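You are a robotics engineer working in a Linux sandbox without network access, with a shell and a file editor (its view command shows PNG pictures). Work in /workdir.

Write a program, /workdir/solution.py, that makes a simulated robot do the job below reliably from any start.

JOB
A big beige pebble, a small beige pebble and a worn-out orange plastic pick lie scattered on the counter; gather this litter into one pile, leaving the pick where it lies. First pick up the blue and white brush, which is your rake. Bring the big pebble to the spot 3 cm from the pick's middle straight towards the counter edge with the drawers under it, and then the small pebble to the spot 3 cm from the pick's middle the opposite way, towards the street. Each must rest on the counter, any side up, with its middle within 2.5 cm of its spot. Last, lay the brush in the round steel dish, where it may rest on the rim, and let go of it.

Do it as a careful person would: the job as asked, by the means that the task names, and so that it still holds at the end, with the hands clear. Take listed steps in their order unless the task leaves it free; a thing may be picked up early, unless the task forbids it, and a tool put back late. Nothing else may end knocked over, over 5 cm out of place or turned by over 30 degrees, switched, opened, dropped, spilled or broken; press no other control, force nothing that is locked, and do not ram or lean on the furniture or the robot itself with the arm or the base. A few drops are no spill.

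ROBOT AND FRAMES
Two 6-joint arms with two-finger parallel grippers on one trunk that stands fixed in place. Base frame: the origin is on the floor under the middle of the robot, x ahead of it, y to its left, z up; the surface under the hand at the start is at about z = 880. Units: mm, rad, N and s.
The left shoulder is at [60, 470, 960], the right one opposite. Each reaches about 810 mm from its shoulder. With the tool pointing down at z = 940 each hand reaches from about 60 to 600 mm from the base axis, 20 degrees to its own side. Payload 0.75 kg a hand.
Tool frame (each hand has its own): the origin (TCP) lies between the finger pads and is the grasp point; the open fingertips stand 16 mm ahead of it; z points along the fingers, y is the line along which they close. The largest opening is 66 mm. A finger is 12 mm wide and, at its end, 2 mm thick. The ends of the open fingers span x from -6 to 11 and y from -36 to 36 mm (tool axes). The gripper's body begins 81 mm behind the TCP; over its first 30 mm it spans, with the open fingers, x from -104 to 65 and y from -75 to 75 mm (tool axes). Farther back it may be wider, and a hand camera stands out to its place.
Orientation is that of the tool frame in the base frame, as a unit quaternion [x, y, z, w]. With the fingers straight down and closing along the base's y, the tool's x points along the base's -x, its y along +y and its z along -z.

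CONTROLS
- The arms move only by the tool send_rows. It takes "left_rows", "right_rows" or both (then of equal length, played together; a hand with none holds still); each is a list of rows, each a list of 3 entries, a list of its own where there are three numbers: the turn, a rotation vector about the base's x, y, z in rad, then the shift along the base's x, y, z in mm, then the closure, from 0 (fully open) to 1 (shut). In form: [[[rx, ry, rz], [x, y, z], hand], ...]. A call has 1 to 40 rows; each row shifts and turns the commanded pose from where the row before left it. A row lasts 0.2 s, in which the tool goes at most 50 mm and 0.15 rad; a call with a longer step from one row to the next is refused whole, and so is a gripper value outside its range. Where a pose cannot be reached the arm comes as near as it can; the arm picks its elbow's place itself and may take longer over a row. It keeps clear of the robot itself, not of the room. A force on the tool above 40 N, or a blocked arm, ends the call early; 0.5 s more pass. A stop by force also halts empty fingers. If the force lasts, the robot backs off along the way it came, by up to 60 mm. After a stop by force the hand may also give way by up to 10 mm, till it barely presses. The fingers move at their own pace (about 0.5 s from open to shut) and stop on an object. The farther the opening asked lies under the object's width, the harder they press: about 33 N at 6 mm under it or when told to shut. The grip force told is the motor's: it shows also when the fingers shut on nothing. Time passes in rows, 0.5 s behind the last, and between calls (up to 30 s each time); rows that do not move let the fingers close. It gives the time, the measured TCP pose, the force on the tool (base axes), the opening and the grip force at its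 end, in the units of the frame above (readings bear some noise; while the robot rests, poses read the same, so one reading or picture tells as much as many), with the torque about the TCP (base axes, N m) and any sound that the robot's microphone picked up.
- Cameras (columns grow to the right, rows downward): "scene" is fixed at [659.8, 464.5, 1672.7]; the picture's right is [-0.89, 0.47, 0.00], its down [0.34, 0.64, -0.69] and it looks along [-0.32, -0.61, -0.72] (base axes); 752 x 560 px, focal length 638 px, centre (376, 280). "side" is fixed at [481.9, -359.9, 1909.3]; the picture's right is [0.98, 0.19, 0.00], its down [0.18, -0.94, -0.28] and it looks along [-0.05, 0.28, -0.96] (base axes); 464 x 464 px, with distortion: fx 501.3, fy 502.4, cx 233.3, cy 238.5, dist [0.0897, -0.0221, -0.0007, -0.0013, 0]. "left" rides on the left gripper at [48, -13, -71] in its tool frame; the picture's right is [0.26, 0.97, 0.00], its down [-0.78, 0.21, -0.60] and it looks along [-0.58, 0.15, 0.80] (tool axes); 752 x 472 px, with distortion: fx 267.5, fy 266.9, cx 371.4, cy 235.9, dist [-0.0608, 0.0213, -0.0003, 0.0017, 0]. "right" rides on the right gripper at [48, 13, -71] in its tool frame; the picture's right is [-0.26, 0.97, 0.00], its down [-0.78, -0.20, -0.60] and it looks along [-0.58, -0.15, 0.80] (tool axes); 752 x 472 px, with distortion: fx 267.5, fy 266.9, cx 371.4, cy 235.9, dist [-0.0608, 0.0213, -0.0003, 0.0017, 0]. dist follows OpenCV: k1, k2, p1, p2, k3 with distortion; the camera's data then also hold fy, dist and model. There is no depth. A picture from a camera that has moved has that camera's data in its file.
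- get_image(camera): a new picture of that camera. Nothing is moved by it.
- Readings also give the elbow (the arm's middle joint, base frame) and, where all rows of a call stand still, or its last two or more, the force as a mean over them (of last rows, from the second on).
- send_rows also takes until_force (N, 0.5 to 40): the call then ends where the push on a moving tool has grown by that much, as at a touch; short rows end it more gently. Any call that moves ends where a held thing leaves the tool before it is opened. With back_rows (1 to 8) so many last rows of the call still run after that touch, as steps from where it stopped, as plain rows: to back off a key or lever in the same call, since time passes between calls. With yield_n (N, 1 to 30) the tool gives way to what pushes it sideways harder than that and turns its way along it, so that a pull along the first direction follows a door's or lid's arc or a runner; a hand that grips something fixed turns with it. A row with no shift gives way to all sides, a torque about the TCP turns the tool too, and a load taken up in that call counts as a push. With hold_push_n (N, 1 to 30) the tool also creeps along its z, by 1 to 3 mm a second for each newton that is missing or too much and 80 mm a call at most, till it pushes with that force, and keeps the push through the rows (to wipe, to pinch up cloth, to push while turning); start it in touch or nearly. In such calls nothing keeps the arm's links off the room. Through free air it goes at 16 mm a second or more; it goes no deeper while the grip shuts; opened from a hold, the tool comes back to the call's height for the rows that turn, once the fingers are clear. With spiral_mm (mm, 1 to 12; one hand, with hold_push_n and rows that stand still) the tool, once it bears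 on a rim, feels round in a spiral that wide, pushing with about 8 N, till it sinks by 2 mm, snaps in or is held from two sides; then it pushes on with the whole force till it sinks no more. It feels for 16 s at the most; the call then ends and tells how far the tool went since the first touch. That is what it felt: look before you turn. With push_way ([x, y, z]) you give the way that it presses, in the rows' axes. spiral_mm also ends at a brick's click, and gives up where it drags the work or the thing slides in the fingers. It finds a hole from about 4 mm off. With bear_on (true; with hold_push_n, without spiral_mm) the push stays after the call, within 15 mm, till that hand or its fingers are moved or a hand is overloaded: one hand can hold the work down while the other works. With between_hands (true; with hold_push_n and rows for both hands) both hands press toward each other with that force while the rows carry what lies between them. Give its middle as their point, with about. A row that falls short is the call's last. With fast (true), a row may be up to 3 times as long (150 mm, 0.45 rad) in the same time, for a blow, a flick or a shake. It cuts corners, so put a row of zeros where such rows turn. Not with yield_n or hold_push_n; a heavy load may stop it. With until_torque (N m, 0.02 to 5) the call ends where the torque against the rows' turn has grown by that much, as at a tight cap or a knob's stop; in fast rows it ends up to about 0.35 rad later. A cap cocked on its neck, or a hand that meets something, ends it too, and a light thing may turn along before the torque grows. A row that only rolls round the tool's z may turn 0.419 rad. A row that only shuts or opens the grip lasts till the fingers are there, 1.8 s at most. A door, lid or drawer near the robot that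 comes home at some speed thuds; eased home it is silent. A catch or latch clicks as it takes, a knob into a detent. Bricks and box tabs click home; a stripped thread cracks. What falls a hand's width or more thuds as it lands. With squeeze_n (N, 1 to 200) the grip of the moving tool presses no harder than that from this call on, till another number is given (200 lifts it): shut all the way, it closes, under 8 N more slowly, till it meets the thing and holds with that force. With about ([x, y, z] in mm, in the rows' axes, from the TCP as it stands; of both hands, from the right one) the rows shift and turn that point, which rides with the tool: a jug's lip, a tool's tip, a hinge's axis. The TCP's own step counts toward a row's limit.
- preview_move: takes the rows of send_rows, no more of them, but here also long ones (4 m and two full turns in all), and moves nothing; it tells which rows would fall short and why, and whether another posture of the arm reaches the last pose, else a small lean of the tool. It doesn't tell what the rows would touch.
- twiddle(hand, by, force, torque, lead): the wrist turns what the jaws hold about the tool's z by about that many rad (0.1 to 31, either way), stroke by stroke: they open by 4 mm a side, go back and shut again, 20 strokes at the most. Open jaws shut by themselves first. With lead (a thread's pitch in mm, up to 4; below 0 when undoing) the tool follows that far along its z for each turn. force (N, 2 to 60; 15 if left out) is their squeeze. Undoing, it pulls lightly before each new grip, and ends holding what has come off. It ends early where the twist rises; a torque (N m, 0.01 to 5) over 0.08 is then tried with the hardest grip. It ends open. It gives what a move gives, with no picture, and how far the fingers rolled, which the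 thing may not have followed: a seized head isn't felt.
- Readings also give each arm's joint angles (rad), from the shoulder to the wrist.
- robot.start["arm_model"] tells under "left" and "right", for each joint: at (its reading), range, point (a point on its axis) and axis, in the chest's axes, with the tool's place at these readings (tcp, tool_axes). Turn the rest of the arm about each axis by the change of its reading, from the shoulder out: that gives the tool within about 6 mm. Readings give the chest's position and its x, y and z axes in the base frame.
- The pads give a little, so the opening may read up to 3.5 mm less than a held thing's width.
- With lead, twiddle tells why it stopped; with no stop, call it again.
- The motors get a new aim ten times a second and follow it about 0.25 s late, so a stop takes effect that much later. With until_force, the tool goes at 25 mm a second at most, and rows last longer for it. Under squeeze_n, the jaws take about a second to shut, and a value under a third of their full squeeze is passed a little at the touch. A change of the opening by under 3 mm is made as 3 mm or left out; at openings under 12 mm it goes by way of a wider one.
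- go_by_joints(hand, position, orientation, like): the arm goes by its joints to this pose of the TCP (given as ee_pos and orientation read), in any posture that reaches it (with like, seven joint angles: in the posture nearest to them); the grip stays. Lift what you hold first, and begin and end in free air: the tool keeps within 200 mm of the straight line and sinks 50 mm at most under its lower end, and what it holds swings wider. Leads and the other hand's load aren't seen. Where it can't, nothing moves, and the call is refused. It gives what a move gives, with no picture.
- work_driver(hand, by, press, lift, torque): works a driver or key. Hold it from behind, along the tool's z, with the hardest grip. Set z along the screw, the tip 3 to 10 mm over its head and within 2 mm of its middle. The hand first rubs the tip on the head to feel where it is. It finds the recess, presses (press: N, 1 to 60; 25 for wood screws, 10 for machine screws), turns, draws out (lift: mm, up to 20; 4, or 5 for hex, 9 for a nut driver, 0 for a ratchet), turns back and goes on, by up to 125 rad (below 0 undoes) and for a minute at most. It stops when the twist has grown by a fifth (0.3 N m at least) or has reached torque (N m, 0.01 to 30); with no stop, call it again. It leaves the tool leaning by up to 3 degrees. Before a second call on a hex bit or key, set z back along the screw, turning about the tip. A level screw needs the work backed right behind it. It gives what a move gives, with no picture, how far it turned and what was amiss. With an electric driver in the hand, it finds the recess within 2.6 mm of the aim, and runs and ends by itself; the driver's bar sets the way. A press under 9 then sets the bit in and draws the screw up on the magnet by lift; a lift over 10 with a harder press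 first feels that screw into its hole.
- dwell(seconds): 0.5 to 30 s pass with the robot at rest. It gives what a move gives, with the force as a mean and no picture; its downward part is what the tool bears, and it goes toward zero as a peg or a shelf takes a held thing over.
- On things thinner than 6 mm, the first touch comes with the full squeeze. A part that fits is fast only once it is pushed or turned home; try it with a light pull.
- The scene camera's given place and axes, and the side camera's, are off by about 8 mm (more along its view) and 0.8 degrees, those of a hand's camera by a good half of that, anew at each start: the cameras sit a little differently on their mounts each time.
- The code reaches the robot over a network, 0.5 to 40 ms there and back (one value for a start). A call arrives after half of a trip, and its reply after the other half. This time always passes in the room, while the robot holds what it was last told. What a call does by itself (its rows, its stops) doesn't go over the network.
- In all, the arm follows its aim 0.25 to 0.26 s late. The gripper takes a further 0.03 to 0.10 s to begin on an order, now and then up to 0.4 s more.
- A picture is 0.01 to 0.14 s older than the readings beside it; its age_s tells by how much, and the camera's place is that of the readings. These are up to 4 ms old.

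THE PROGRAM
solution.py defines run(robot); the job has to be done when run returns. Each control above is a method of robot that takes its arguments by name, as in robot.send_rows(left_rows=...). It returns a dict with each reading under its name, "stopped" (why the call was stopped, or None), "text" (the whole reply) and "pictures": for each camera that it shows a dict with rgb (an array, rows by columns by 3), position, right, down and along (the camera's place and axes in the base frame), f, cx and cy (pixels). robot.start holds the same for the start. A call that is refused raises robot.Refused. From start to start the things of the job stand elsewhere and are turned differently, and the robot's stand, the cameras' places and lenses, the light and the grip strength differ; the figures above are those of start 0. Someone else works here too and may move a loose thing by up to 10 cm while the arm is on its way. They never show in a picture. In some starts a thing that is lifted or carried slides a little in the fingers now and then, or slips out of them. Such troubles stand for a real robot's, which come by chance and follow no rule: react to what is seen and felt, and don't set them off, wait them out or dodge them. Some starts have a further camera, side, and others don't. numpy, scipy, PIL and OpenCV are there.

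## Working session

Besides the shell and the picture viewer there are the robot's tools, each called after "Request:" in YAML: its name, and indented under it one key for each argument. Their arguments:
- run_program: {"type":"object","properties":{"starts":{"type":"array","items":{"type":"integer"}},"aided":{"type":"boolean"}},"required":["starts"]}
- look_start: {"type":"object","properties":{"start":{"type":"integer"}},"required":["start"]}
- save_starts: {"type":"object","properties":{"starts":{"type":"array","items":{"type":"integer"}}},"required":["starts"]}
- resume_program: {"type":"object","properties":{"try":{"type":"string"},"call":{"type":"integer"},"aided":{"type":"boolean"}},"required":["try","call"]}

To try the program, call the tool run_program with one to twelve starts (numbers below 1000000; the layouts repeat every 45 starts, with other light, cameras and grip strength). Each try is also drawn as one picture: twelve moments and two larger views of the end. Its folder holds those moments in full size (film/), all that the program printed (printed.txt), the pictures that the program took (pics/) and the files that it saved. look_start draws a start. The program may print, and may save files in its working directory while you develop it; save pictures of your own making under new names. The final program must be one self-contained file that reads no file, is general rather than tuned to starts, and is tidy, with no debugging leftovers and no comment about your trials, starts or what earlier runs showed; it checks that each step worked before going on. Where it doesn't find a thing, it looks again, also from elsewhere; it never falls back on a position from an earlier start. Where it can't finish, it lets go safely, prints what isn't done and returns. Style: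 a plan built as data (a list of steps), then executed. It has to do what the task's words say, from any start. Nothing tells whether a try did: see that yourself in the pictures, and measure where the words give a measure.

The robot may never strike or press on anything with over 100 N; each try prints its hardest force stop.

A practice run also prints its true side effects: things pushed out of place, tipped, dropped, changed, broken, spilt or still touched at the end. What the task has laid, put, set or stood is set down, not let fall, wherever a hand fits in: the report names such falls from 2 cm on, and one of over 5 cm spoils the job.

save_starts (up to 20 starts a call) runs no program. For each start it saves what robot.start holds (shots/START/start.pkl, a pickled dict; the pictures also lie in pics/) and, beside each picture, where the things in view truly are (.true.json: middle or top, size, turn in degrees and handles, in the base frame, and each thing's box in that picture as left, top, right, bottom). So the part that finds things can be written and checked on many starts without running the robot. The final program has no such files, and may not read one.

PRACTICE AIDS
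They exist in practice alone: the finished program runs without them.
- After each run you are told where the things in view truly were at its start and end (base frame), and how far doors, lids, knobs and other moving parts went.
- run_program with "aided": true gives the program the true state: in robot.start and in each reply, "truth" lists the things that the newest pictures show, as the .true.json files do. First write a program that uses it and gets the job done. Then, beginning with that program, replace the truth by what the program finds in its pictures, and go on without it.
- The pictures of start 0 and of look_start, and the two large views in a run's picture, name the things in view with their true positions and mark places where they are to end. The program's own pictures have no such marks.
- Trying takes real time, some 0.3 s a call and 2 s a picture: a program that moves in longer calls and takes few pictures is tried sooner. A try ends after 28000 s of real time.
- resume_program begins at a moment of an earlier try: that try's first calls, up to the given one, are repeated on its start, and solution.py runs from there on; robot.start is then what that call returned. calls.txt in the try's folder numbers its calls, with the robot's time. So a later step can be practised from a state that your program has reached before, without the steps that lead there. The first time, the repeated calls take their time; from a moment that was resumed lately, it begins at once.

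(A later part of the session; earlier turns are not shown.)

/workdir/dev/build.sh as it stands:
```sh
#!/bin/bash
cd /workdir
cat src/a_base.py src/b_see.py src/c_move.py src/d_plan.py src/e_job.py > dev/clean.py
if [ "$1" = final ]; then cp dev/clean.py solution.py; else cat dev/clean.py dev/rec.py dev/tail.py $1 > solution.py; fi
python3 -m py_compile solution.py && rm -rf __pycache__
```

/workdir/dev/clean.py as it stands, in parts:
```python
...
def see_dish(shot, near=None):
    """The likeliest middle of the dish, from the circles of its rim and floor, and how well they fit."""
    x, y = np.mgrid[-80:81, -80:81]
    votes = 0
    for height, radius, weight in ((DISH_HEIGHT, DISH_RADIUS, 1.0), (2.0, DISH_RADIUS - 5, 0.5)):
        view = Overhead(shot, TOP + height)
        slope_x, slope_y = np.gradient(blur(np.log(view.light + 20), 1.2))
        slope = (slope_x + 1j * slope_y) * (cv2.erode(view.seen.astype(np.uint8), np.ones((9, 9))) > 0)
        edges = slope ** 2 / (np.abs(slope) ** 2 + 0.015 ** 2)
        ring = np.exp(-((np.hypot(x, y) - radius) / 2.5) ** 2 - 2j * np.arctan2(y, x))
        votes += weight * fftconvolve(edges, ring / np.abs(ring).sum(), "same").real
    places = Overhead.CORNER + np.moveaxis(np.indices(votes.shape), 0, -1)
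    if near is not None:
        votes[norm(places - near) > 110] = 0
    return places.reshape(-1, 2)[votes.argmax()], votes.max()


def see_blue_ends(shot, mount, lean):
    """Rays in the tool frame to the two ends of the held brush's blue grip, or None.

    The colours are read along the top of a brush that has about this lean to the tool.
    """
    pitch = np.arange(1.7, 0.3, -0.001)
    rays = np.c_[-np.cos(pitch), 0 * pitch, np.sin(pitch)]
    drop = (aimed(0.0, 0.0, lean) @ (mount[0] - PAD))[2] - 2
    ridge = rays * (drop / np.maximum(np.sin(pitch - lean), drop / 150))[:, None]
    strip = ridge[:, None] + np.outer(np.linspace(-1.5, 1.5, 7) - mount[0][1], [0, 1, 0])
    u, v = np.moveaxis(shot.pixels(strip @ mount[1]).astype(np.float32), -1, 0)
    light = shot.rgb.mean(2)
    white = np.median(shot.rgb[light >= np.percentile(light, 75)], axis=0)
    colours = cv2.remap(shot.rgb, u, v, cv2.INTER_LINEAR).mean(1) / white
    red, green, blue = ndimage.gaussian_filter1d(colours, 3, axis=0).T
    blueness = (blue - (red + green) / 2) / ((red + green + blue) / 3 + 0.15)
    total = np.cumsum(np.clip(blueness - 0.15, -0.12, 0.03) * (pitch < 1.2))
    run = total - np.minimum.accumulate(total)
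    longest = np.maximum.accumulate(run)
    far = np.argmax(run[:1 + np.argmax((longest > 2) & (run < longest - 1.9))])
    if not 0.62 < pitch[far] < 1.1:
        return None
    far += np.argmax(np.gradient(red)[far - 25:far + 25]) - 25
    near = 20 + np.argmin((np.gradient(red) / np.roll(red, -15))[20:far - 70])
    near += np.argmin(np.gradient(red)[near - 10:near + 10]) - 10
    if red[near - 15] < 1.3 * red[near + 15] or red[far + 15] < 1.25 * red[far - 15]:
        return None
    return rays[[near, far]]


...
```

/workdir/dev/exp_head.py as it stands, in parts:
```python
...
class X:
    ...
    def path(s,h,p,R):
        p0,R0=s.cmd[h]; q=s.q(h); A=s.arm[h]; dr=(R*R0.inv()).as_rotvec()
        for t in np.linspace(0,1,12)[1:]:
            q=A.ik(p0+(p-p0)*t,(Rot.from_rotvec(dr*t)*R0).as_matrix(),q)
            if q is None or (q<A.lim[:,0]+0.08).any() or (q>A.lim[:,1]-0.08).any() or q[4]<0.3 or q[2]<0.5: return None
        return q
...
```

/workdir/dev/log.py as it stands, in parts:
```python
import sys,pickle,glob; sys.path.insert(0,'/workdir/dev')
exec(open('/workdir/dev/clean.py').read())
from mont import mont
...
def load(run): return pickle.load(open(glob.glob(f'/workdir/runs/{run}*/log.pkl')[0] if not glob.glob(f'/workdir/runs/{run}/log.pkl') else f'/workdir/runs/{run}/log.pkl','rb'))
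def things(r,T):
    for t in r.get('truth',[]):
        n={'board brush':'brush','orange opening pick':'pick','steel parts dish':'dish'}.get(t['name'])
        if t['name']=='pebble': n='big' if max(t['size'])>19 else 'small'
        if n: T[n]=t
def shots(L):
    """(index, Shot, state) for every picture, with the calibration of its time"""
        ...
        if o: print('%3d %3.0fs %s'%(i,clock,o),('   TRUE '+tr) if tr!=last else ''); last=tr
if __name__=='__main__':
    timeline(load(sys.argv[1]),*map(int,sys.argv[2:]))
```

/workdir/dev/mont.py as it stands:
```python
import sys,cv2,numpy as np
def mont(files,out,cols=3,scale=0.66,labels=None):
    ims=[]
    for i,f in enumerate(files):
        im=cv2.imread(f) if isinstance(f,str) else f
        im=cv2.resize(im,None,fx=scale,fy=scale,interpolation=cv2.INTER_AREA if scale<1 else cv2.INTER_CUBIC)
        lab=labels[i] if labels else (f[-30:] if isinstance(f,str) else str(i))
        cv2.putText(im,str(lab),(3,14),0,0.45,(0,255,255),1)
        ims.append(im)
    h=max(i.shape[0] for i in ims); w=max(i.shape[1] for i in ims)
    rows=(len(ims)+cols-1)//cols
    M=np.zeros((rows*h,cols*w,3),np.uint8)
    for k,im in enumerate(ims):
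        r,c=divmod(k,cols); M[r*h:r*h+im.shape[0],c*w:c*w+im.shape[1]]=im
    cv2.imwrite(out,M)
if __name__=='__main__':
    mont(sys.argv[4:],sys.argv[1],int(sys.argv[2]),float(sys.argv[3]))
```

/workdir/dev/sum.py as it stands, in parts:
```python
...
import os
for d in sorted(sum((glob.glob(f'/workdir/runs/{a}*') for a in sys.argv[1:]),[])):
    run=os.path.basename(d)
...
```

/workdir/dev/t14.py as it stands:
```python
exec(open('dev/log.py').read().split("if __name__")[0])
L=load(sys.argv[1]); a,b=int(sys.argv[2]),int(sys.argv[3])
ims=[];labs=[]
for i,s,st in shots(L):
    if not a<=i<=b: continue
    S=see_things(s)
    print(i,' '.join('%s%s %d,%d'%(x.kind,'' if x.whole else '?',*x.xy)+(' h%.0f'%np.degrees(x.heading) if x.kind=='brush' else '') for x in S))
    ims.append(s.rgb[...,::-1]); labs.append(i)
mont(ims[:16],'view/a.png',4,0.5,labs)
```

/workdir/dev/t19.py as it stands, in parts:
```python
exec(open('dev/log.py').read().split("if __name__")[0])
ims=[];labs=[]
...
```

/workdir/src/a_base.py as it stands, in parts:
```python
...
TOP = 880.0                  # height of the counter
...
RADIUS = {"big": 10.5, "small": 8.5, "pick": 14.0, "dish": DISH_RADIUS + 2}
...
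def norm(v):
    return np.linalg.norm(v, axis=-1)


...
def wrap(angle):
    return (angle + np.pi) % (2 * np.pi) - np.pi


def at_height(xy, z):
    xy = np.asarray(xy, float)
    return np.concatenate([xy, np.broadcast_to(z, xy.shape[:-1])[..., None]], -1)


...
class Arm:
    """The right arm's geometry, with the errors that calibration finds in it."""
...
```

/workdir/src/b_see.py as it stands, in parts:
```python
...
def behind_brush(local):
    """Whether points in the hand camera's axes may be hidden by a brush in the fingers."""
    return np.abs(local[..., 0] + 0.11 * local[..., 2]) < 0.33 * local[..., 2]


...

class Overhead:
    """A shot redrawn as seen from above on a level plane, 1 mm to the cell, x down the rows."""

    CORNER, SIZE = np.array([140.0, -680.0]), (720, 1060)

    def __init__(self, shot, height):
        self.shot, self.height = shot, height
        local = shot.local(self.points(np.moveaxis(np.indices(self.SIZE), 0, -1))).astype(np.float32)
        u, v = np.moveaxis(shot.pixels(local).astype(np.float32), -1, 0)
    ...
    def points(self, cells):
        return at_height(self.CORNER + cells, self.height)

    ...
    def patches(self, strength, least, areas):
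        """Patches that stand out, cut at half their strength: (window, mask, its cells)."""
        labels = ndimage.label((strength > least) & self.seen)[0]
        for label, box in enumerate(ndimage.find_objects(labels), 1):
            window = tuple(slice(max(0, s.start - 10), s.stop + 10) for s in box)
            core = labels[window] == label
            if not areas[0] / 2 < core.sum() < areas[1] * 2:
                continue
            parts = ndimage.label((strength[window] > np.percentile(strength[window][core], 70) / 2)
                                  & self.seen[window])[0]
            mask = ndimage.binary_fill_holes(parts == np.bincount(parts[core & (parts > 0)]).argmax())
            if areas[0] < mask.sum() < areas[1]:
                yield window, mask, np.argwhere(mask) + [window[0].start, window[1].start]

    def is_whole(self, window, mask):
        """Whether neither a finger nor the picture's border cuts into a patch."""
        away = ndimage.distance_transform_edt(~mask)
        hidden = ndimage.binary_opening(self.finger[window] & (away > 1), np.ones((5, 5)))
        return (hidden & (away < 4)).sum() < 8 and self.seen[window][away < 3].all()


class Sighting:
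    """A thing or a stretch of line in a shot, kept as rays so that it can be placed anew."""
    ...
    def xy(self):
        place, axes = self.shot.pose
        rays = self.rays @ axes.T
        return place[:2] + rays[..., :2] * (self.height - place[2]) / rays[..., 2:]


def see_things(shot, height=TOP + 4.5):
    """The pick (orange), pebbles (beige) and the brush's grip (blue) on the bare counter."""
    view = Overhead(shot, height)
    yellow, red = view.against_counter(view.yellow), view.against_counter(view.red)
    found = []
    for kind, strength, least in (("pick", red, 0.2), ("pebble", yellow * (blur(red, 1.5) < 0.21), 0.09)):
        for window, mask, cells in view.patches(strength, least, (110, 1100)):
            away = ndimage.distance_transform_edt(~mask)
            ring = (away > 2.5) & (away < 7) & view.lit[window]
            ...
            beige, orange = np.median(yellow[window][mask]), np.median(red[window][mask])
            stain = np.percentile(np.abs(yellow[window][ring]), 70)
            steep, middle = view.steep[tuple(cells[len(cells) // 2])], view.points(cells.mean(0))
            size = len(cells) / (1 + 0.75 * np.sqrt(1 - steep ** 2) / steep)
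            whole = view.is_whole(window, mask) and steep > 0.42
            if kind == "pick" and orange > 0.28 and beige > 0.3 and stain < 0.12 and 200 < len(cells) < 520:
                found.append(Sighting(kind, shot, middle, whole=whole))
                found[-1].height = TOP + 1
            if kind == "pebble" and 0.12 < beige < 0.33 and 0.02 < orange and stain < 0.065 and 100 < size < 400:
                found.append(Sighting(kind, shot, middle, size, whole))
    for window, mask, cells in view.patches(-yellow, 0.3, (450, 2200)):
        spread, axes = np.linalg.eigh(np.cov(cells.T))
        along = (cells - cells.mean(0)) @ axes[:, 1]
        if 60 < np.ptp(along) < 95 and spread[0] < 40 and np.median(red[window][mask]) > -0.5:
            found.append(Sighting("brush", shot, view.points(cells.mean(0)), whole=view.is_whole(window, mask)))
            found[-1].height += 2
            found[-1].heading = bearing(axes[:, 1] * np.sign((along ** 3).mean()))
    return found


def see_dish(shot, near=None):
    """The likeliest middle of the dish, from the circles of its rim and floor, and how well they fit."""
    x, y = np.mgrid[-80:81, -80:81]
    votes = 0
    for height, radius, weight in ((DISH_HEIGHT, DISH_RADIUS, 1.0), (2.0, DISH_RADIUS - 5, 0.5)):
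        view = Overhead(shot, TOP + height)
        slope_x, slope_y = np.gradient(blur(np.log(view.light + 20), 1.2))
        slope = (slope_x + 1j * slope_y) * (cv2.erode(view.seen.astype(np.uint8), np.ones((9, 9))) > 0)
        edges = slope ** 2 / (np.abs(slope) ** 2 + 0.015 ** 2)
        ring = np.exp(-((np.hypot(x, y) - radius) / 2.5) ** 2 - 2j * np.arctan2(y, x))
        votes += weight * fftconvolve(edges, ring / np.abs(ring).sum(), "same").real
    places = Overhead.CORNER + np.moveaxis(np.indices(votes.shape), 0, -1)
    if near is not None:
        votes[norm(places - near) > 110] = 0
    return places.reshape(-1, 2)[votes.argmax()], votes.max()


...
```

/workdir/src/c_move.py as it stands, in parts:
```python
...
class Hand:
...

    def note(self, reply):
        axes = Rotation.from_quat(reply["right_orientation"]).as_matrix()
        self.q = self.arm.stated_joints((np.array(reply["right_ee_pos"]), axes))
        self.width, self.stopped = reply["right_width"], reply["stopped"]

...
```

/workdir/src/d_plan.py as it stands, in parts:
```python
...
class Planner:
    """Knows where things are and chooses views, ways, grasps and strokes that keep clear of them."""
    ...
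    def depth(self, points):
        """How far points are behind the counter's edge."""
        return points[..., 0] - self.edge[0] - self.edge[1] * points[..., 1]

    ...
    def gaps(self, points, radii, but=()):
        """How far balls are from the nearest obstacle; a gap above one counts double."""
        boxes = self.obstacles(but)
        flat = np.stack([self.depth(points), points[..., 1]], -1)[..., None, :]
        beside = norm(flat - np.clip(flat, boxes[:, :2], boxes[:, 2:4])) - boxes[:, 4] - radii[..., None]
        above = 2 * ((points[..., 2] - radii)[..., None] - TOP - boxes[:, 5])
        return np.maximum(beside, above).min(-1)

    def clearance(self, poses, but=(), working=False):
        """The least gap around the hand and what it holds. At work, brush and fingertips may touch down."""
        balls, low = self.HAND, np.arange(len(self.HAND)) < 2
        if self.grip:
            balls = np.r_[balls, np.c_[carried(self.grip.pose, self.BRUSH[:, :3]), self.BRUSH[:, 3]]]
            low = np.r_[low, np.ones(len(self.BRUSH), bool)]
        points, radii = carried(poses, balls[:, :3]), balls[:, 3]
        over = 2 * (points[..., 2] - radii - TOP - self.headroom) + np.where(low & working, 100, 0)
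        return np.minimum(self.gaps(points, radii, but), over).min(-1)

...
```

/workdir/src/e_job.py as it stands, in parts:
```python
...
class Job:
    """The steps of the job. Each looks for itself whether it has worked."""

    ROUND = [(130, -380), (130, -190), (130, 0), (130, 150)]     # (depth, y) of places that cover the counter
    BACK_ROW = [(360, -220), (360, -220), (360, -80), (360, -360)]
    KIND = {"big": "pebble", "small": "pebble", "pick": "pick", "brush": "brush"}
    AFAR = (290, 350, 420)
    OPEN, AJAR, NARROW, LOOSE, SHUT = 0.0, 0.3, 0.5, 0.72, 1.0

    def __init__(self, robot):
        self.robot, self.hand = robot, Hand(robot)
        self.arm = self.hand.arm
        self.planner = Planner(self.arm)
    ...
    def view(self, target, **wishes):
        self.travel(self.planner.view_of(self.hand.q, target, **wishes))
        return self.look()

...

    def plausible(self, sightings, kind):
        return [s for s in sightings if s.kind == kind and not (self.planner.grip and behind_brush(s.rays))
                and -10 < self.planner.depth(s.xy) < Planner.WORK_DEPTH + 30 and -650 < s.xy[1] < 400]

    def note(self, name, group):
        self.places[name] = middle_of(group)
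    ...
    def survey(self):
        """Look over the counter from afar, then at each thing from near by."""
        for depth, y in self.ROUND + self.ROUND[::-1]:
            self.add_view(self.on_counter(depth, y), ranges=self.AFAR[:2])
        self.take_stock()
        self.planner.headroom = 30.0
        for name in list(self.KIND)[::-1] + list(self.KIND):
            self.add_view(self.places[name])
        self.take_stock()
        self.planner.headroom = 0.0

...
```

View /workdir/view/a.png

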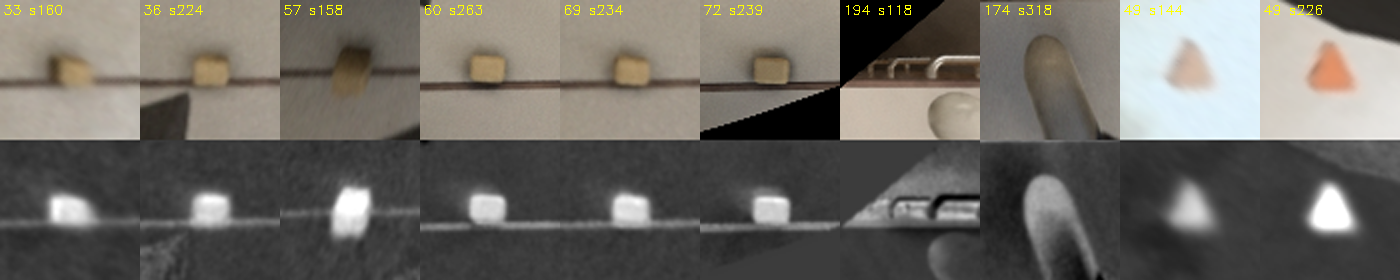

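```bash
cd /workdir && cat > dev/ed.py <<'E'
def sub(f,a,b):
    f={'A':'src/a_base.py','B':'src/b_see.py','C':'src/c_move.py','D':'src/d_plan.py','E':'src/e_job.py'}.get(f,f)
    s=open(f).read(); assert s.count(a)==1,(f,a,s.count(a)); open(f,'w').write(s.replace(a,b))
def between(f,a,b,new):
    f={'A':'src/a_base.py','B':'src/b_see.py','C':'src/c_move.py','D':'src/d_plan.py','E':'src/e_job.py'}.get(f,f)
    s=open(f).read(); i=s.index(a); j=s.index(b,i); open(f,'w').write(s[:i]+new+s[j:])
E
python3 - <<'E'
exec(open('dev/ed.py').read())
sub('B','''class Overhead:''','''def without_lines(mask):
    """A mask less all that is under 5 cells wide."""
    disk = cv2.getStructuringElement(cv2.MORPH_ELLIPSE, (5, 5))
    return cv2.morphologyEx(mask.astype(np.uint8), cv2.MORPH_OPEN, disk) > 0


class Overhead:''')
sub('B','labels = ndimage.label((strength > least) & self.seen)[0]','labels = ndimage.label(without_lines((strength > least) & self.seen))[0]')
between('B','            parts = ndimage.label((strength[window]','            if areas[0] < mask.sum()','''            half = np.percentile(strength[window][core], 70) / 2
            parts = ndimage.label(without_lines((strength[window] > half) & self.seen[window]))[0]
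            mask = ndimage.binary_fill_holes(parts == 1 + np.bincount(parts[core], minlength=2)[1:].argmax())
''')
sub('B','hidden = ndimage.binary_opening(self.finger[window] & (away > 1), np.ones((5, 5)))','hidden = without_lines(self.finger[window] & (away > 1))')
sub('B','''        if 60 < np.ptp(along) < 95 and spread[0] < 40 and np.median(red[window][mask]) > -0.5:
            found.append(Sighting("brush", shot, view.points(cells.mean(0)), whole=view.is_whole(window, mask)))
''','''        if 45 < np.ptp(along) < 95 and spread[0] < 40 and np.median(red[window][mask]) > -0.5:
            whole = np.ptp(along) > 62 and view.is_whole(window, mask)
            found.append(Sighting("brush", shot, view.points(cells.mean(0)), whole=whole))
''')
E
dev/build.sh
cat > dev/t18.py <<'E'
src=open('dev/clean.py').read()
exec(open('dev/log.py').read().split("if __name__")[0])
import os
a=src.index('def see_things'); b=src.index('def see_dish')
exec(src[a:b].replace('found.append(Sighting(kind, shot, middle, size, whole))','found.append(Sighting(kind, shot, middle, size, whole)); found[-1].c=(beige,orange,stain)'))
C={'true':[],'pick':[],'other':[]}
for d in sorted(sum((glob.glob(f'/workdir/runs/{a}*') for a in sys.argv[1:]),[])):
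    run=os.path.basename(d); L=load(run); T={}; W={}
    for i,(n,k,r) in enumerate(L):
        things(r,T); W[i]={m:np.array(t['centre'][:2]) for m,t in T.items()}; W[i]['yaw']=T.get('brush',{}).get('yaw',0)
    Z={'big':[],'small':[]}; false=[]; n={'pick':0,'brush':0}; H=[]
    for i,s,st in shots(L):
        if not st or not st['errors'].any(): continue
        for x in see_things(s):
            if st['grip'] and behind_brush(x.rays): continue
            own=[m for m in (('big','small') if x.kind=='pebble' else (x.kind,)) if m in W[i] and norm(W[i][m]-x.xy)<(60 if m=='brush' else 26)]
            if x.kind=='pebble' and 'pick' in W[i] and own and norm(W[i]['pick']-x.xy)<min(norm(W[i][m]-x.xy) for m in own)-12: own=[]
            if x.kind=='pebble' and x.whole: C['true' if own else 'pick' if 'pick' in W[i] and norm(W[i]['pick']-x.xy)<26 else 'other'].append(x.c)
            if own and x.kind=='pebble' and x.whole: Z[min(own,key=lambda m:norm(W[i][m]-x.xy))].append(x.size)
            elif own and x.whole: n[x.kind]+=1
            if own and x.kind=='brush' and x.whole: H.append(np.degrees(wrap(x.heading-np.radians(W[i]['yaw']))))
            if not own and x.whole and -10<x.xy[0]-st['edge'][0]<365: false.append('%d:%s %d,%d'%(i,x.kind,*x.xy))
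    print(run,' '.join('%s %d %s'%(m,len(z),np.percentile(z,[0,10,50,90,100]).round().astype(int)) for m,z in Z.items() if z),n,'h',np.percentile(H,[0,100]) if H else '',false,flush=True)
np.set_printoptions(precision=2)
for k,c in C.items():
    if len(c): c=np.array(c); print(k,len(c),'beige',np.percentile(c[:,0],[0,2,50,98,100]),'orange',np.percentile(c[:,1],[0,2,50,98,100]),'ratio',np.percentile(c[:,1]/c[:,0],[0,2,50,98,100]))
E
python3 dev/t18.py 010 009
```

```text
009_start1 big 14 [222 244 266 287 294] small 13 [154 159 179 194 196] {'pick': 17, 'brush': 13} h [-2.1  0.8] []
009_start2 big 10 [260 267 273 308 331] small 12 [158 165 172 185 195] {'pick': 9, 'brush': 16} h [0.6 1.6] []
009_start5 big 15 [240 243 271 308 335] small 13 [141 147 167 190 198] {'pick': 25, 'brush': 20} h [-1.9  2. ] []
009_start9 big 10 [237 243 263 279 281] small 7 [157 158 223 231 233] {'pick': 13, 'brush': 9} h [-2.1  1.4] []
010_start0 big 23 [233 249 272 293 340] small 18 [145 146 174 198 200] {'pick': 21, 'brush': 13} h [-10.4   1.2] []
010_start23 big 19 [257 261 278 318 323] small 15 [145 167 173 202 223] {'pick': 18, 'brush': 14} h [-4.4  2. ] []
010_start3 big 15 [247 254 276 289 304] small 12 [152 158 167 176 183] {'pick': 13, 'brush': 7} h [-8.  -0.1] ['49:pebble 460,-86']
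010_start5 big 16 [232 252 273 328 330] small 14 [143 153 173 194 200] {'pick': 17, 'brush': 9} h [-4.3  2.2] []
010_start8 big 18 [239 261 278 312 338] small 21 [109 153 175 191 195] {'pick': 20, 'brush': 11} h [-179.8    0.9] []
010_start9 big 21 [228 243 272 289 293] small 20 [149 152 176 208 240] {'pick': 18, 'brush': 15} h [-2.7  2. ] []
true 306 beige [0.16 0.19 0.23 0.27 0.31] orange [0.08 0.08 0.11 0.14 0.16] ratio [0.37 0.4  0.46 0.54 0.59]
pick 1 beige [0.16 0.16 0.16 0.16 0.16] orange [0.15 0.15 0.15 0.15 0.15] ratio [0.96 0.96 0.96 0.96 0.96]
other 7 beige [0.13 0.13 0.18 0.3  0.31] orange [0.06 0.06 0.09 0.2  0.2 ] ratio [0.4  0.4  0.6  1.05 1.06]
```

```bash
cd /workdir && python3 - <<'E'
exec(open('dev/ed.py').read())
sub('B','0.12 < beige < 0.33 and 0.02 < orange and stain < 0.065 and 100 < size < 400','0.12 < beige < 0.35 and 0.2 < orange / beige < 0.75 and stain < 0.065 and 100 < size < 400')
E
dev/build.sh; python3 dev/t14.py 010_start8 0 400 | grep brush | tr '\n' ';' | cut -c1-1800; python3 dev/log.py 010_start8 60 400 0 | cut -c1-150; python3 dev/log.py 010_start23 80 400 0 | cut -c1-150
```

```text
6 pick 496,-26 pebble 322,-8 pebble 386,42 brush 297,-182 h76;9 pick 479,-32 pebble 309,-17 pebble 373,31 brush 283,-187 h76 brush? 632,-83 h35;21 pebble 316,-5 pebble 381,46 brush 290,-181 h76;25 brush? 292,-181 h77;28 brush 298,-191 h77;31 pick 496,-32 pebble? 323,-17 pebble 385,31 brush 300,-192 h75 brush? 728,-179 h-102;34 pick 494,-31 pebble 321,-19 brush 297,-194 h78;37 pick? 495,-34 pebble 321,-21 pebble 384,29 pebble? 570,-289 brush 299,-196 h-103;49 pebble 320,-19 pebble? 384,33 brush 296,-190 h77;59 pebble 318,-20 brush 296,-191 h77;63 pebble? 325,-15 brush 299,-190 h76;211 pick 495,-33 pebble 458,-32 pebble 483,36 brush? 392,-147 h-130;248 pick?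 494,-32 pebble 459,-32 brush 350,68 h35;252 pick 499,-31 pebble 463,-32 brush 351,69 h35;294 pick 495,-32 pebble 458,-31 brush? 393,-148 h-137 brush? 580,-385 h-77;298 pick 495,-33 pebble 459,-31 pebble 531,-29 brush? 405,88 h98;306 brush? 798,-16 h-55;319 brush 554,-212 h-26;322 pick 495,-34 pebble? 460,-30 pebble 531,-30 brush 539,-191 h-30;
 61  96s find big 385,31 small 318,-20 pick 496,-31 brush 296,-191 dish 589,-233 
 81 114s find big 385,33 small 321,-19 pick 496,-31 brush 296,-191 dish 589,-233 
 82 114s STROKE big [385.9  33.4]->[442.9 -15.2] h50 r0 s12 
106 135s find big 440,-13 small 322,-19 pick 495,-32 brush 296,-191 dish 589,-233    TRUE big 436,-12 small 318,-18 pick 489,-30
107 135s STROKE big [440.7 -13.4]->[460.7 -32.2] h47 r0 s5 
129 148s find big 459,-30 small 321,-19 pick 495,-32 brush 296,-191 dish 589,-233    TRUE big 455,-29 small 318,-18 pick 489,-30
133 150s find big 461,-30 small 322,-19 pick 497,-31 brush 296,-191 dish 589,-233 
134 150s STROKE small [322.6 -19.5]->[395.6 -60. ] h61 r0 s5 
158 170s find big 459,-28 small 392,-56 pick 494,-30 brush 296,-191 dish 589,-233    TRUE big 455,-29 small 389,-56 pick 489,-30
159 170s STROKE small [392.3 -56.6]->[413.8  48.1] h-12 r0 s5 
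185 196s find big 458,-31 small 413,49 pick 494,-31 brush 296,-191 dish 589,-233    TRUE big 455,-29 small 410,50 pick 489,-30
186 196s STROKE small [413.7  49.1]->[491.6  49.6] h76 r0 s12 
213 226s find big 458,-32 small 483,36 pick 495,-33 brush 296,-191 dish 589,-233    TRUE big 455,-29 small 480,41 pick 489,-30
214 226s STROKE small [483.5  36.5]->[503.5   1.9] h16 r0 s5 
245 256s laid br 375,91,888 y35 t0 foot0    TRUE big 455,-29 small 492,2 pick 489,-30
250 261s find big 459,-32 small 503,1 pick 495,-33 brush 350,68 dish 589,-233 
270 280s find big 458,-31 small 495,0 pick 495,-32 brush 350,68 dish 589,-233 
271 280s STROKE small [495.1  -0.4]->[530.1 -33. ] h45 r-11 s12 
296 306s find big 458,-31 small 531,-27 pick 495,-32 brush 350,68 dish 589,-233    TRUE big 455,-29 small 528,-26 pick 489,-30
300 311s find big 459,-31 small 531,-29 pick 495,-33 brush 350,68 dish 589,-233 
304 313s find_dish big 459,-31 small 531,-29 pick 495,-33 brush 350,68 dish 594,-233 
317 327s laid br 561,-215,921 y-26 t13 foot13 
327 337s find big 458,-30 small 531,-27 pick 495,-31 brush 534,-200 dish 594,-233 
 88 148s find big 439,18 small 525,41 pick 454,-185 brush 346,-291 dish 614,-222 
114 171s laid br 356,-334,888 y-119 t0 foot0 
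119 173s find big 439,18 small 525,41 pick 454,-185 brush 367,-303 dish 614,-222 
136 186s find big 440,17 small 525,41 pick 454,-185 brush 367,-303 dish 614,-222 
137 186s STROKE big [440.2  17.2]->[433.8 -46.1] h-6 r0 s5 
164 206s find big 430,-45 small 525,41 pick 454,-184 brush 367,-303 dish 614,-222    TRUE big 435,-45 small 531,43 pick 458,-184
165 206s STROKE big [430.  -45.6]->[ 397.7 -139.8] h-19 r0 s5 
191 227s find big 395,-140 small 525,41 pick 453,-184 brush 367,-303 dish 614,-222    TRUE big 401,-139 small 531,43 pick 458,-184
192 227s STROKE big [ 395.3 -140.2]->[ 418.9 -184.2] h28 r0 s5 
214 243s find big 423,-180 small 525,41 pick 454,-185 brush 367,-303 dish 614,-222    TRUE big 428,-179 small 531,43 pick 458,-184
218 246s find big 423,-180 small 525,41 pick 454,-185 brush 367,-303 dish 614,-222 
219 246s STROKE small [525.1  41.4]->[463.   63.3] h70 r-11 s4 
243 262s find big 423,-180 small 462,64 pick 454,-185 brush 367,-303 dish 614,-222    TRUE big 428,-179 small 467,66 pick 458,-184
244 262s STROKE small [462.1  65. ]->[474.3 -46.1] h6 r0 s5 
273 288s find big 422,-180 small 479,-48 pick 454,-184 brush 367,-303 dish 614,-222    TRUE big 428,-179 small 485,-48 pick 458,-184
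274 288s STROKE small [479.5 -48.4]->[ 498.9 -135.5] h13 r0 s5 
298 306s find big 423,-180 small 500,-139 pick 454,-185 brush 367,-303 dish 614,-222    TRUE big 428,-179 small 506,-138 pick 458,-184
299 306s STROKE small [ 500.6 -139.3]->[ 489.8 -185.5] h-27 r0 s8 
321 323s find big 423,-180 small 478,-184 pick 454,-184 brush 367,-303 dish 614,-222    TRUE big 428,-179 small 484,-183 pick 458,-184
325 325s find big 423,-179 small 478,-183 pick 454,-184 brush 367,-303 dish 614,-222 
332 335s find_dish big 423,-179 small 478,-183 pick 454,-184 brush 367,-303 dish 620,-219 
345 348s laid br 592,-216,922 y-5 t13 foot13 
355 358s find big 422,-179 small 478,-183 pick 454,-184 brush 549,-213 dish 620,-219 
```

```bash
cd /workdir && cat > dev/t20.py <<'E'
src=open('dev/clean.py').read()
exec(open('dev/log.py').read().split("if __name__")[0])
a=src.index('def see_dish'); b=src.index('def see_blue_ends')
exec(src[a:b].replace('def see_dish','def dish_votes').replace('    if near is not None:','    return places,votes\n    if near is not None:'))
import os
for d in sorted(sum((glob.glob(f'/workdir/runs/{a}*') for a in sys.argv[1:]),[])):
    run=os.path.basename(d); S=shots(load(run))
    J=[a for a,(i,s,st) in enumerate(S) if st and st['grip']]
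    if not J: continue
    i,s,st=S[J[-1]]; d=st['places']['dish']; P,V=dish_votes(s); r=norm(P-d)
    M=ndimage.maximum_filter(V,17); k=np.unravel_index((V*(r<12)).argmax(),V.shape)
    print(run,'dish',d,'local %.2f at'%V[r<12].max(),P[k]-d,'others',np.round(np.percentile(M[(r>22)&(r<100)],[50,90,99,100]),2).tolist())
E
python3 dev/t20.py 009 010
```

```text
009_start1 dish [ 577. -257.] local 0.62 at [-6.  1.] others [0.05, 0.19, 0.46, 0.52]
009_start2 dish [ 651. -206.] local 0.33 at [ 3. -3.] others [0.06, 0.19, 0.26, 0.29]
009_start5 dish [ 665. -263.] local 0.57 at [2. 1.] others [0.06, 0.18, 0.32, 0.43]
010_start0 dish [ 713. -178.] local 0.23 at [-3.  0.] others [0.07, 0.2, 0.32, 0.32]
010_start23 dish [ 620. -219.] local 0.28 at [0. 1.] others [0.06, 0.2, 0.24, 0.24]
010_start3 dish [ 737. -206.] local 0.26 at [-5. -3.] others [0.09, 0.19, 0.27, 0.27]
010_start5 dish [ 665. -265.] local 0.58 at [0. 2.] others [0.05, 0.17, 0.34, 0.44]
010_start8 dish [ 594. -233.] local 0.64 at [-4.  5.] others [0.06, 0.2, 0.37, 0.55]
010_start9 dish [ 645. -198.] local 0.35 at [-2.  2.] others [0.06, 0.16, 0.26, 0.27]
```

```bash
cd /workdir && python3 - <<'E'
exec(open('dev/ed.py').read())
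between('E','    def plausible(self','    def note(self','''    def plausible(self, sightings, kind):
        return [s for s in sightings if s.kind == kind and self.planner.is_open(s.xy)
                and not (self.planner.grip and behind_brush(s.rays))]

''')
sub('D','''    def clearance(self, poses''','''    def is_open(self, xy):
        """Whether a place is on the open part of the counter."""
        return (0 < self.depth(xy) < self.WORK_DEPTH + 30 and xy[1] < 400
                and self.gaps(at_height(xy, TOP + 20), np.zeros(()), but=RADIUS) > 0)

    def clearance(self, poses''')
sub('E','''    ROUND = [(130, -380), (130, -190), (130, 0), (130, 150)]     # (depth, y) of places that cover the counter
''','''    # Places (depth, y) whose views cover the open counter, and those where the dish may stand.
    ROUND = [(110, -380), (110, -190), (110, 0), (110, 150), (200, 120), (200, -30), (200, -200), (170, -360)]
''')
sub('E','for depth, y in self.ROUND + self.ROUND[::-1]:','for depth, y in self.ROUND:')
E
dev/build.sh; python3 - <<'E'
exec(open('/workdir/dev/log.py').read().split("if __name__")[0])
L=load('010_start8'); P=Planner(Arm(L[0][2])); print(P.is_open(np.array([400.,0])),P.is_open(np.array([560.,0])))
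E
```

```text
True False
```

Request:
run_program:
  starts: [49,51,52,55,56,57,58,59,60,61,63,64]
  aided: true

```text
start 49: the program ran to its end; ended at 89 s after 45 calls; force stops 7, the hardest at 40 N; side effects: board brush lies in screw dish, not on its rim; pressed on wallx+ with the arm or base; picture: runs/011_start49/film.png
truly, at the start (base frame, mm): board brush middle [299.0, -268.0, 888.0], turned -130.0 degrees; pebble middle [425.0, 137.0, 885.0], turned -11.0 degrees; repair counter middle [636.0, 176.0, 441.0], turned -90.0 degrees; pebble middle [377.0, 124.0, 884.0], turned 100.0 degrees; steel parts dish middle [664.0, -200.0, 901.0], turned 91.0 degrees; orange opening pick middle [422.0, -154.0, 880.0], turned -90.0 degrees; lid middle [605.0, -78.0, 1090.0], turned 180.0 degrees; tool drawer middle [417.0, -13.0, 761.0], slid to 0.0 (shut 0.0, open 340.0); cleaning alcohol bottle middle [605.0, -78.0, 986.0], turned -180.0 degrees; yellowed printed case middle [574.0, 154.0, 885.0], turned -91.0 degrees; white usb cable middle [623.0, 50.0, 885.0]; heater temperature dial middle [546.0, -460.0, 917.0], turned to 0.0 degrees (shut -135.0, open 135.0); lid middle [700.0, -72.0, 1070.0], turned 180.0 degrees; contact cleaner can middle [700.0, -72.0, 977.0], turned 180.0 degrees; usb cable plug middle [681.0, 64.0, 884.0], turned -128.0 degrees; silver foil battery middle [625.0, 249.0, 885.0], turned -109.0 degrees
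truly, at the end (base frame, mm): board brush middle [299.0, -268.0, 888.0], turned -130.0 degrees; pebble middle [425.0, 137.0, 885.0], turned -11.0 degrees; repair counter middle [636.0, 176.0, 441.0], turned -90.0 degrees; pebble middle [377.0, 124.0, 884.0], turned 100.0 degrees; steel parts dish middle [664.0, -200.0, 901.0], turned 91.0 degrees; heater temperature dial middle [546.0, -460.0, 917.0], turned to 0.0 degrees (shut -135.0, open 135.0); screen cleaner trigger middle [555.0, -589.0, 1060.0], turned to -0.0 degrees (shut 0.0, open 20.0); orange opening pick middle [422.0, -154.0, 880.0], turned -90.0 degrees; ticket drawer middle [416.0, -465.0, 752.0], slid to 0.0 (shut 0.0, open 340.0); screen cleaner middle [555.0, -620.0, 992.0], turned -90.0 degrees
truly, parts that move: tool drawer slides from 0 (shut) to 340 (open) mm: 0 at the start, 0 to 0 on the way, 0 at the end; heater temperature dial turns from -135 (shut) to 135 (open) degrees: 0 at the start, 0 to 0 on the way, 0 at the end; heater switch turns from -9 (shut) to 9 (open) degrees: -9 at the start, -9 to -9 on the way, -9 at the end; screen cleaner trigger turns from 0 (shut) to 20 (open) degrees: -0 at the start, -0 to -0 on the way, -0 at the end; ticket drawer slides from 0 (shut) to 340 (open) mm: 0 at the start, 0 to 0 on the way, 0 at the end; hutch socket switch turns from -8 (shut) to 8 (open) degrees: -8 at the start, -8 to -8 on the way, -8 at the end; battery drawer slides from 0 (shut) to 340 (open) mm: 0 at the start, 0 to 0 on the way, 0 at the end
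Trying again: the arm was stopped (stopped in row 4 (right hand): the force on the tool passed its limit at 40 N (the readings are from after the stop); the commanded pose is now the measured one).
Trying again: the arm was stopped (stopped in row 25 (right hand): the force on the tool passed its limit at 40 N (the readings are from after the stop); the commanded pose is now the measured one).
Trying again: the arm was stopped (stopped in row 3 (right hand): the arm was blocked (upper arm on something outside); the commanded pose is now the measured one).
Trying again: the arm was stopped (stopped in row 3 (right hand): the force on the tool passed its limit at 40 N (the readings are from after the stop); the commanded pose is now the measured one).
Trying again: the arm was stopped (stopped in row 3 (right hand): the arm was blocked (upper arm on something outside); the commanded pose is now the measured one).
Trying again: the arm was stopped (stopped in row 3 (right hand): the force on the tool passed its limit at 40 N (the readings are from after the stop); the commanded pose is now the measured one).
Trying again: the arm was stopped (stopped in row 3 (right hand): the force on the tool passed its limit at 40 N (the readings are from after the stop); the commanded pose is now the measured one).
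Trying again: the arm was stopped (stopped in row 4 (right hand): the force on the tool passed its limit at 40 N (the readings are from after the stop); the commanded pose is now the measured one).
Trying again: the arm was stopped (stopped in row 3 (right hand): the force on the tool passed its limit at 40 N (the readings are from after the stop); the commanded pose is now the measured one).
Stopped: the arm was stopped (stopped in row 3 (right hand): the arm was blocked (upper arm on something outside); the commanded pose is now the measured one). Not done: find the litter and the brush; find the dish; pick up the brush; rake the big pebble to its spot; rake the small pebble to its spot; lay the brush in the dish; see that the pile still holds; draw the hand clear.

start 51: the program ran to its end; ended at 102 s after 53 calls; force stops 1, the hardest at 40 N; side effects: board brush lies in screw dish, not on its rim; picture: runs/011_start51/film.png
truly, at the start (base frame, mm): board brush middle [298.0, -289.0, 888.0], turned 83.0 degrees; pebble middle [302.0, 240.0, 885.0], turned 69.0 degrees; repair counter middle [636.0, 226.0, 441.0], turned -90.0 degrees; pebble middle [430.0, 2.0, 884.0], turned -94.0 degrees; steel parts dish middle [581.0, -162.0, 901.0], turned -103.0 degrees; orange opening pick middle [401.0, -152.0, 880.0], turned -90.0 degrees; heater temperature dial middle [546.0, -410.0, 917.0], turned to 0.0 degrees (shut -135.0, open 135.0); lid middle [605.0, -28.0, 1090.0], turned 180.0 degrees; tool drawer middle [417.0, 37.0, 761.0], slid to 0.0 (shut 0.0, open 340.0); cleaning alcohol bottle middle [605.0, -28.0, 986.0], turned 180.0 degrees; heater switch middle [550.0, -458.0, 918.0], turned to -9.0 degrees (shut -9.0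, open 9.0); screen cleaner trigger middle [555.0, -539.0, 1060.0], turned to -0.0 degrees (shut 0.0, open 20.0); yellowed printed case middle [574.0, 204.0, 885.0], turned -91.0 degrees; screen heater middle [625.0, -385.0, 926.0], turned -90.0 degrees; white usb cable middle [623.0, 100.0, 885.0]; screen cleaner middle [555.0, -570.0, 992.0], turned -90.0 degrees
truly, at the end (base frame, mm): board brush middle [298.0, -289.0, 888.0], turned 83.0 degrees; pebble middle [302.0, 240.0, 885.0], turned 69.0 degrees; repair counter middle [636.0, 226.0, 441.0], turned -90.0 degrees; pebble middle [430.0, 2.0, 884.0], turned -94.0 degrees; steel parts dish middle [581.0, -162.0, 901.0], turned -103.0 degrees; screen cleaner trigger middle [555.0, -539.0, 1060.0], turned to -0.0 degrees (shut 0.0, open 20.0); heater temperature dial middle [546.0, -410.0, 917.0], turned to 0.0 degrees (shut -135.0, open 135.0); orange opening pick middle [401.0, -152.0, 880.0], turned -90.0 degrees; heater switch middle [550.0, -458.0, 918.0], turned to -9.0 degrees (shut -9.0, open 9.0); ticket drawer middle [415.0, -415.0, 752.0], slid to 0.0 (shut 0.0, open 340.0); screen cleaner middle [555.0, -570.0, 992.0], turned -90.0 degrees; screen heater middle [625.0, -385.0, 926.0], turned -90.0 degrees
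truly, parts that move: heater temperature dial turns from -135 (shut) to 135 (open) degrees: 0 at the start, 0 to 0 on the way, 0 at the end; tool drawer slides from 0 (shut) to 340 (open) mm: 0 at the start, 0 to 0 on the way, 0 at the end; heater switch turns from -9 (shut) to 9 (open) degrees: -9 at the start, -9 to -9 on the way, -9 at the end; screen cleaner trigger turns from 0 (shut) to 20 (open) degrees: -0 at the start, -0 to -0 on the way, -0 at the end; battery drawer slides from 0 (shut) to 340 (open) mm: 0 at the start, 0 to 0 on the way, 0 at the end; ticket drawer slides from 0 (shut) to 340 (open) mm: 0 at the start, 0 to 0 on the way, 0 at the end
Trying again: the arm was stopped (stopped in row 27 (right hand): the force on the tool passed its limit at 40 N (the readings are from after the stop); the commanded pose is now the measured one).
Trying again: the arm was stopped (stopped in row 5 (right hand): the arm was blocked (upper arm on something outside); the commanded pose is now the measured one).
Trying again: the arm was stopped (stopped in row 3 (right hand): the arm was blocked (upper arm on something outside); the commanded pose is now the measured one).
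Trying again: the arm was stopped (stopped in row 3 (right hand): the arm was blocked (upper arm on something outside); the commanded pose is now the measured one).
Trying again: the arm was stopped (stopped in row 3 (right hand): the arm was blocked (upper arm on something outside); the commanded pose is now the measured one).
Trying again: the arm was stopped (stopped in row 3 (right hand): the arm was blocked (upper arm on something outside); the commanded pose is now the measured one).
Trying again: the arm was stopped (stopped in row 3 (right hand): the arm was blocked (upper arm on something outside); the commanded pose is now the measured one).
Trying again: the arm was stopped (stopped in row 3 (right hand): the arm was blocked (upper arm on something outside); the commanded pose is now the measured one).
Trying again: the arm was stopped (stopped in row 3 (right hand): the arm was blocked (upper arm on something outside); the commanded pose is now the measured one).
Stopped: the arm was stopped (stopped in row 3 (right hand): the arm was blocked (upper arm on something outside); the commanded pose is now the measured one). Not done: find the litter and the brush; find the dish; pick up the brush; rake the big pebble to its spot; rake the small pebble to its spot; lay the brush in the dish; see that the pile still holds; draw the hand clear.

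start 52: the program ran to its end; ended at 345 s after 224 calls; force stops 0; side effects: none; picture: runs/011_start52/film.png
truly, at the start (base frame, mm): board brush middle [439.0, -350.0, 888.0], turned 180.0 degrees; pebble middle [393.0, 145.0, 885.0], turned -149.0 degrees; repair counter middle [686.0, 126.0, 441.0], turned -90.0 degrees; pebble middle [496.0, 133.0, 884.0], turned 2.0 degrees; steel parts dish middle [654.0, -262.0, 901.0], turned -173.0 degrees; orange opening pick middle [394.0, -281.0, 880.0], turned -90.0 degrees; heater temperature dial middle [596.0, -510.0, 917.0], turned to 0.0 degrees (shut -135.0, open 135.0); tool drawer middle [467.0, -63.0, 761.0], slid to 0.0 (shut 0.0, open 340.0); heater switch middle [600.0, -558.0, 918.0], turned to -9.0 degrees (shut -9.0, open 9.0); screen cleaner trigger middle [605.0, -639.0, 1060.0], turned to -0.0 degrees (shut 0.0, open 20.0); yellowed printed case middle [624.0, 104.0, 885.0], turned -91.0 degrees; screen heater middle [675.0, -485.0, 926.0], turned -90.0 degrees; lid middle [655.0, -128.0, 1090.0], turned 180.0 degrees; ticket drawer middle [465.0, -515.0, 752.0], slid to 0.0 (shut 0.0, open 340.0); cleaning alcohol bottle middle [655.0, -128.0, 986.0], turned 180.0 degrees; white usb cable middle [673.0, 0.0, 885.0]
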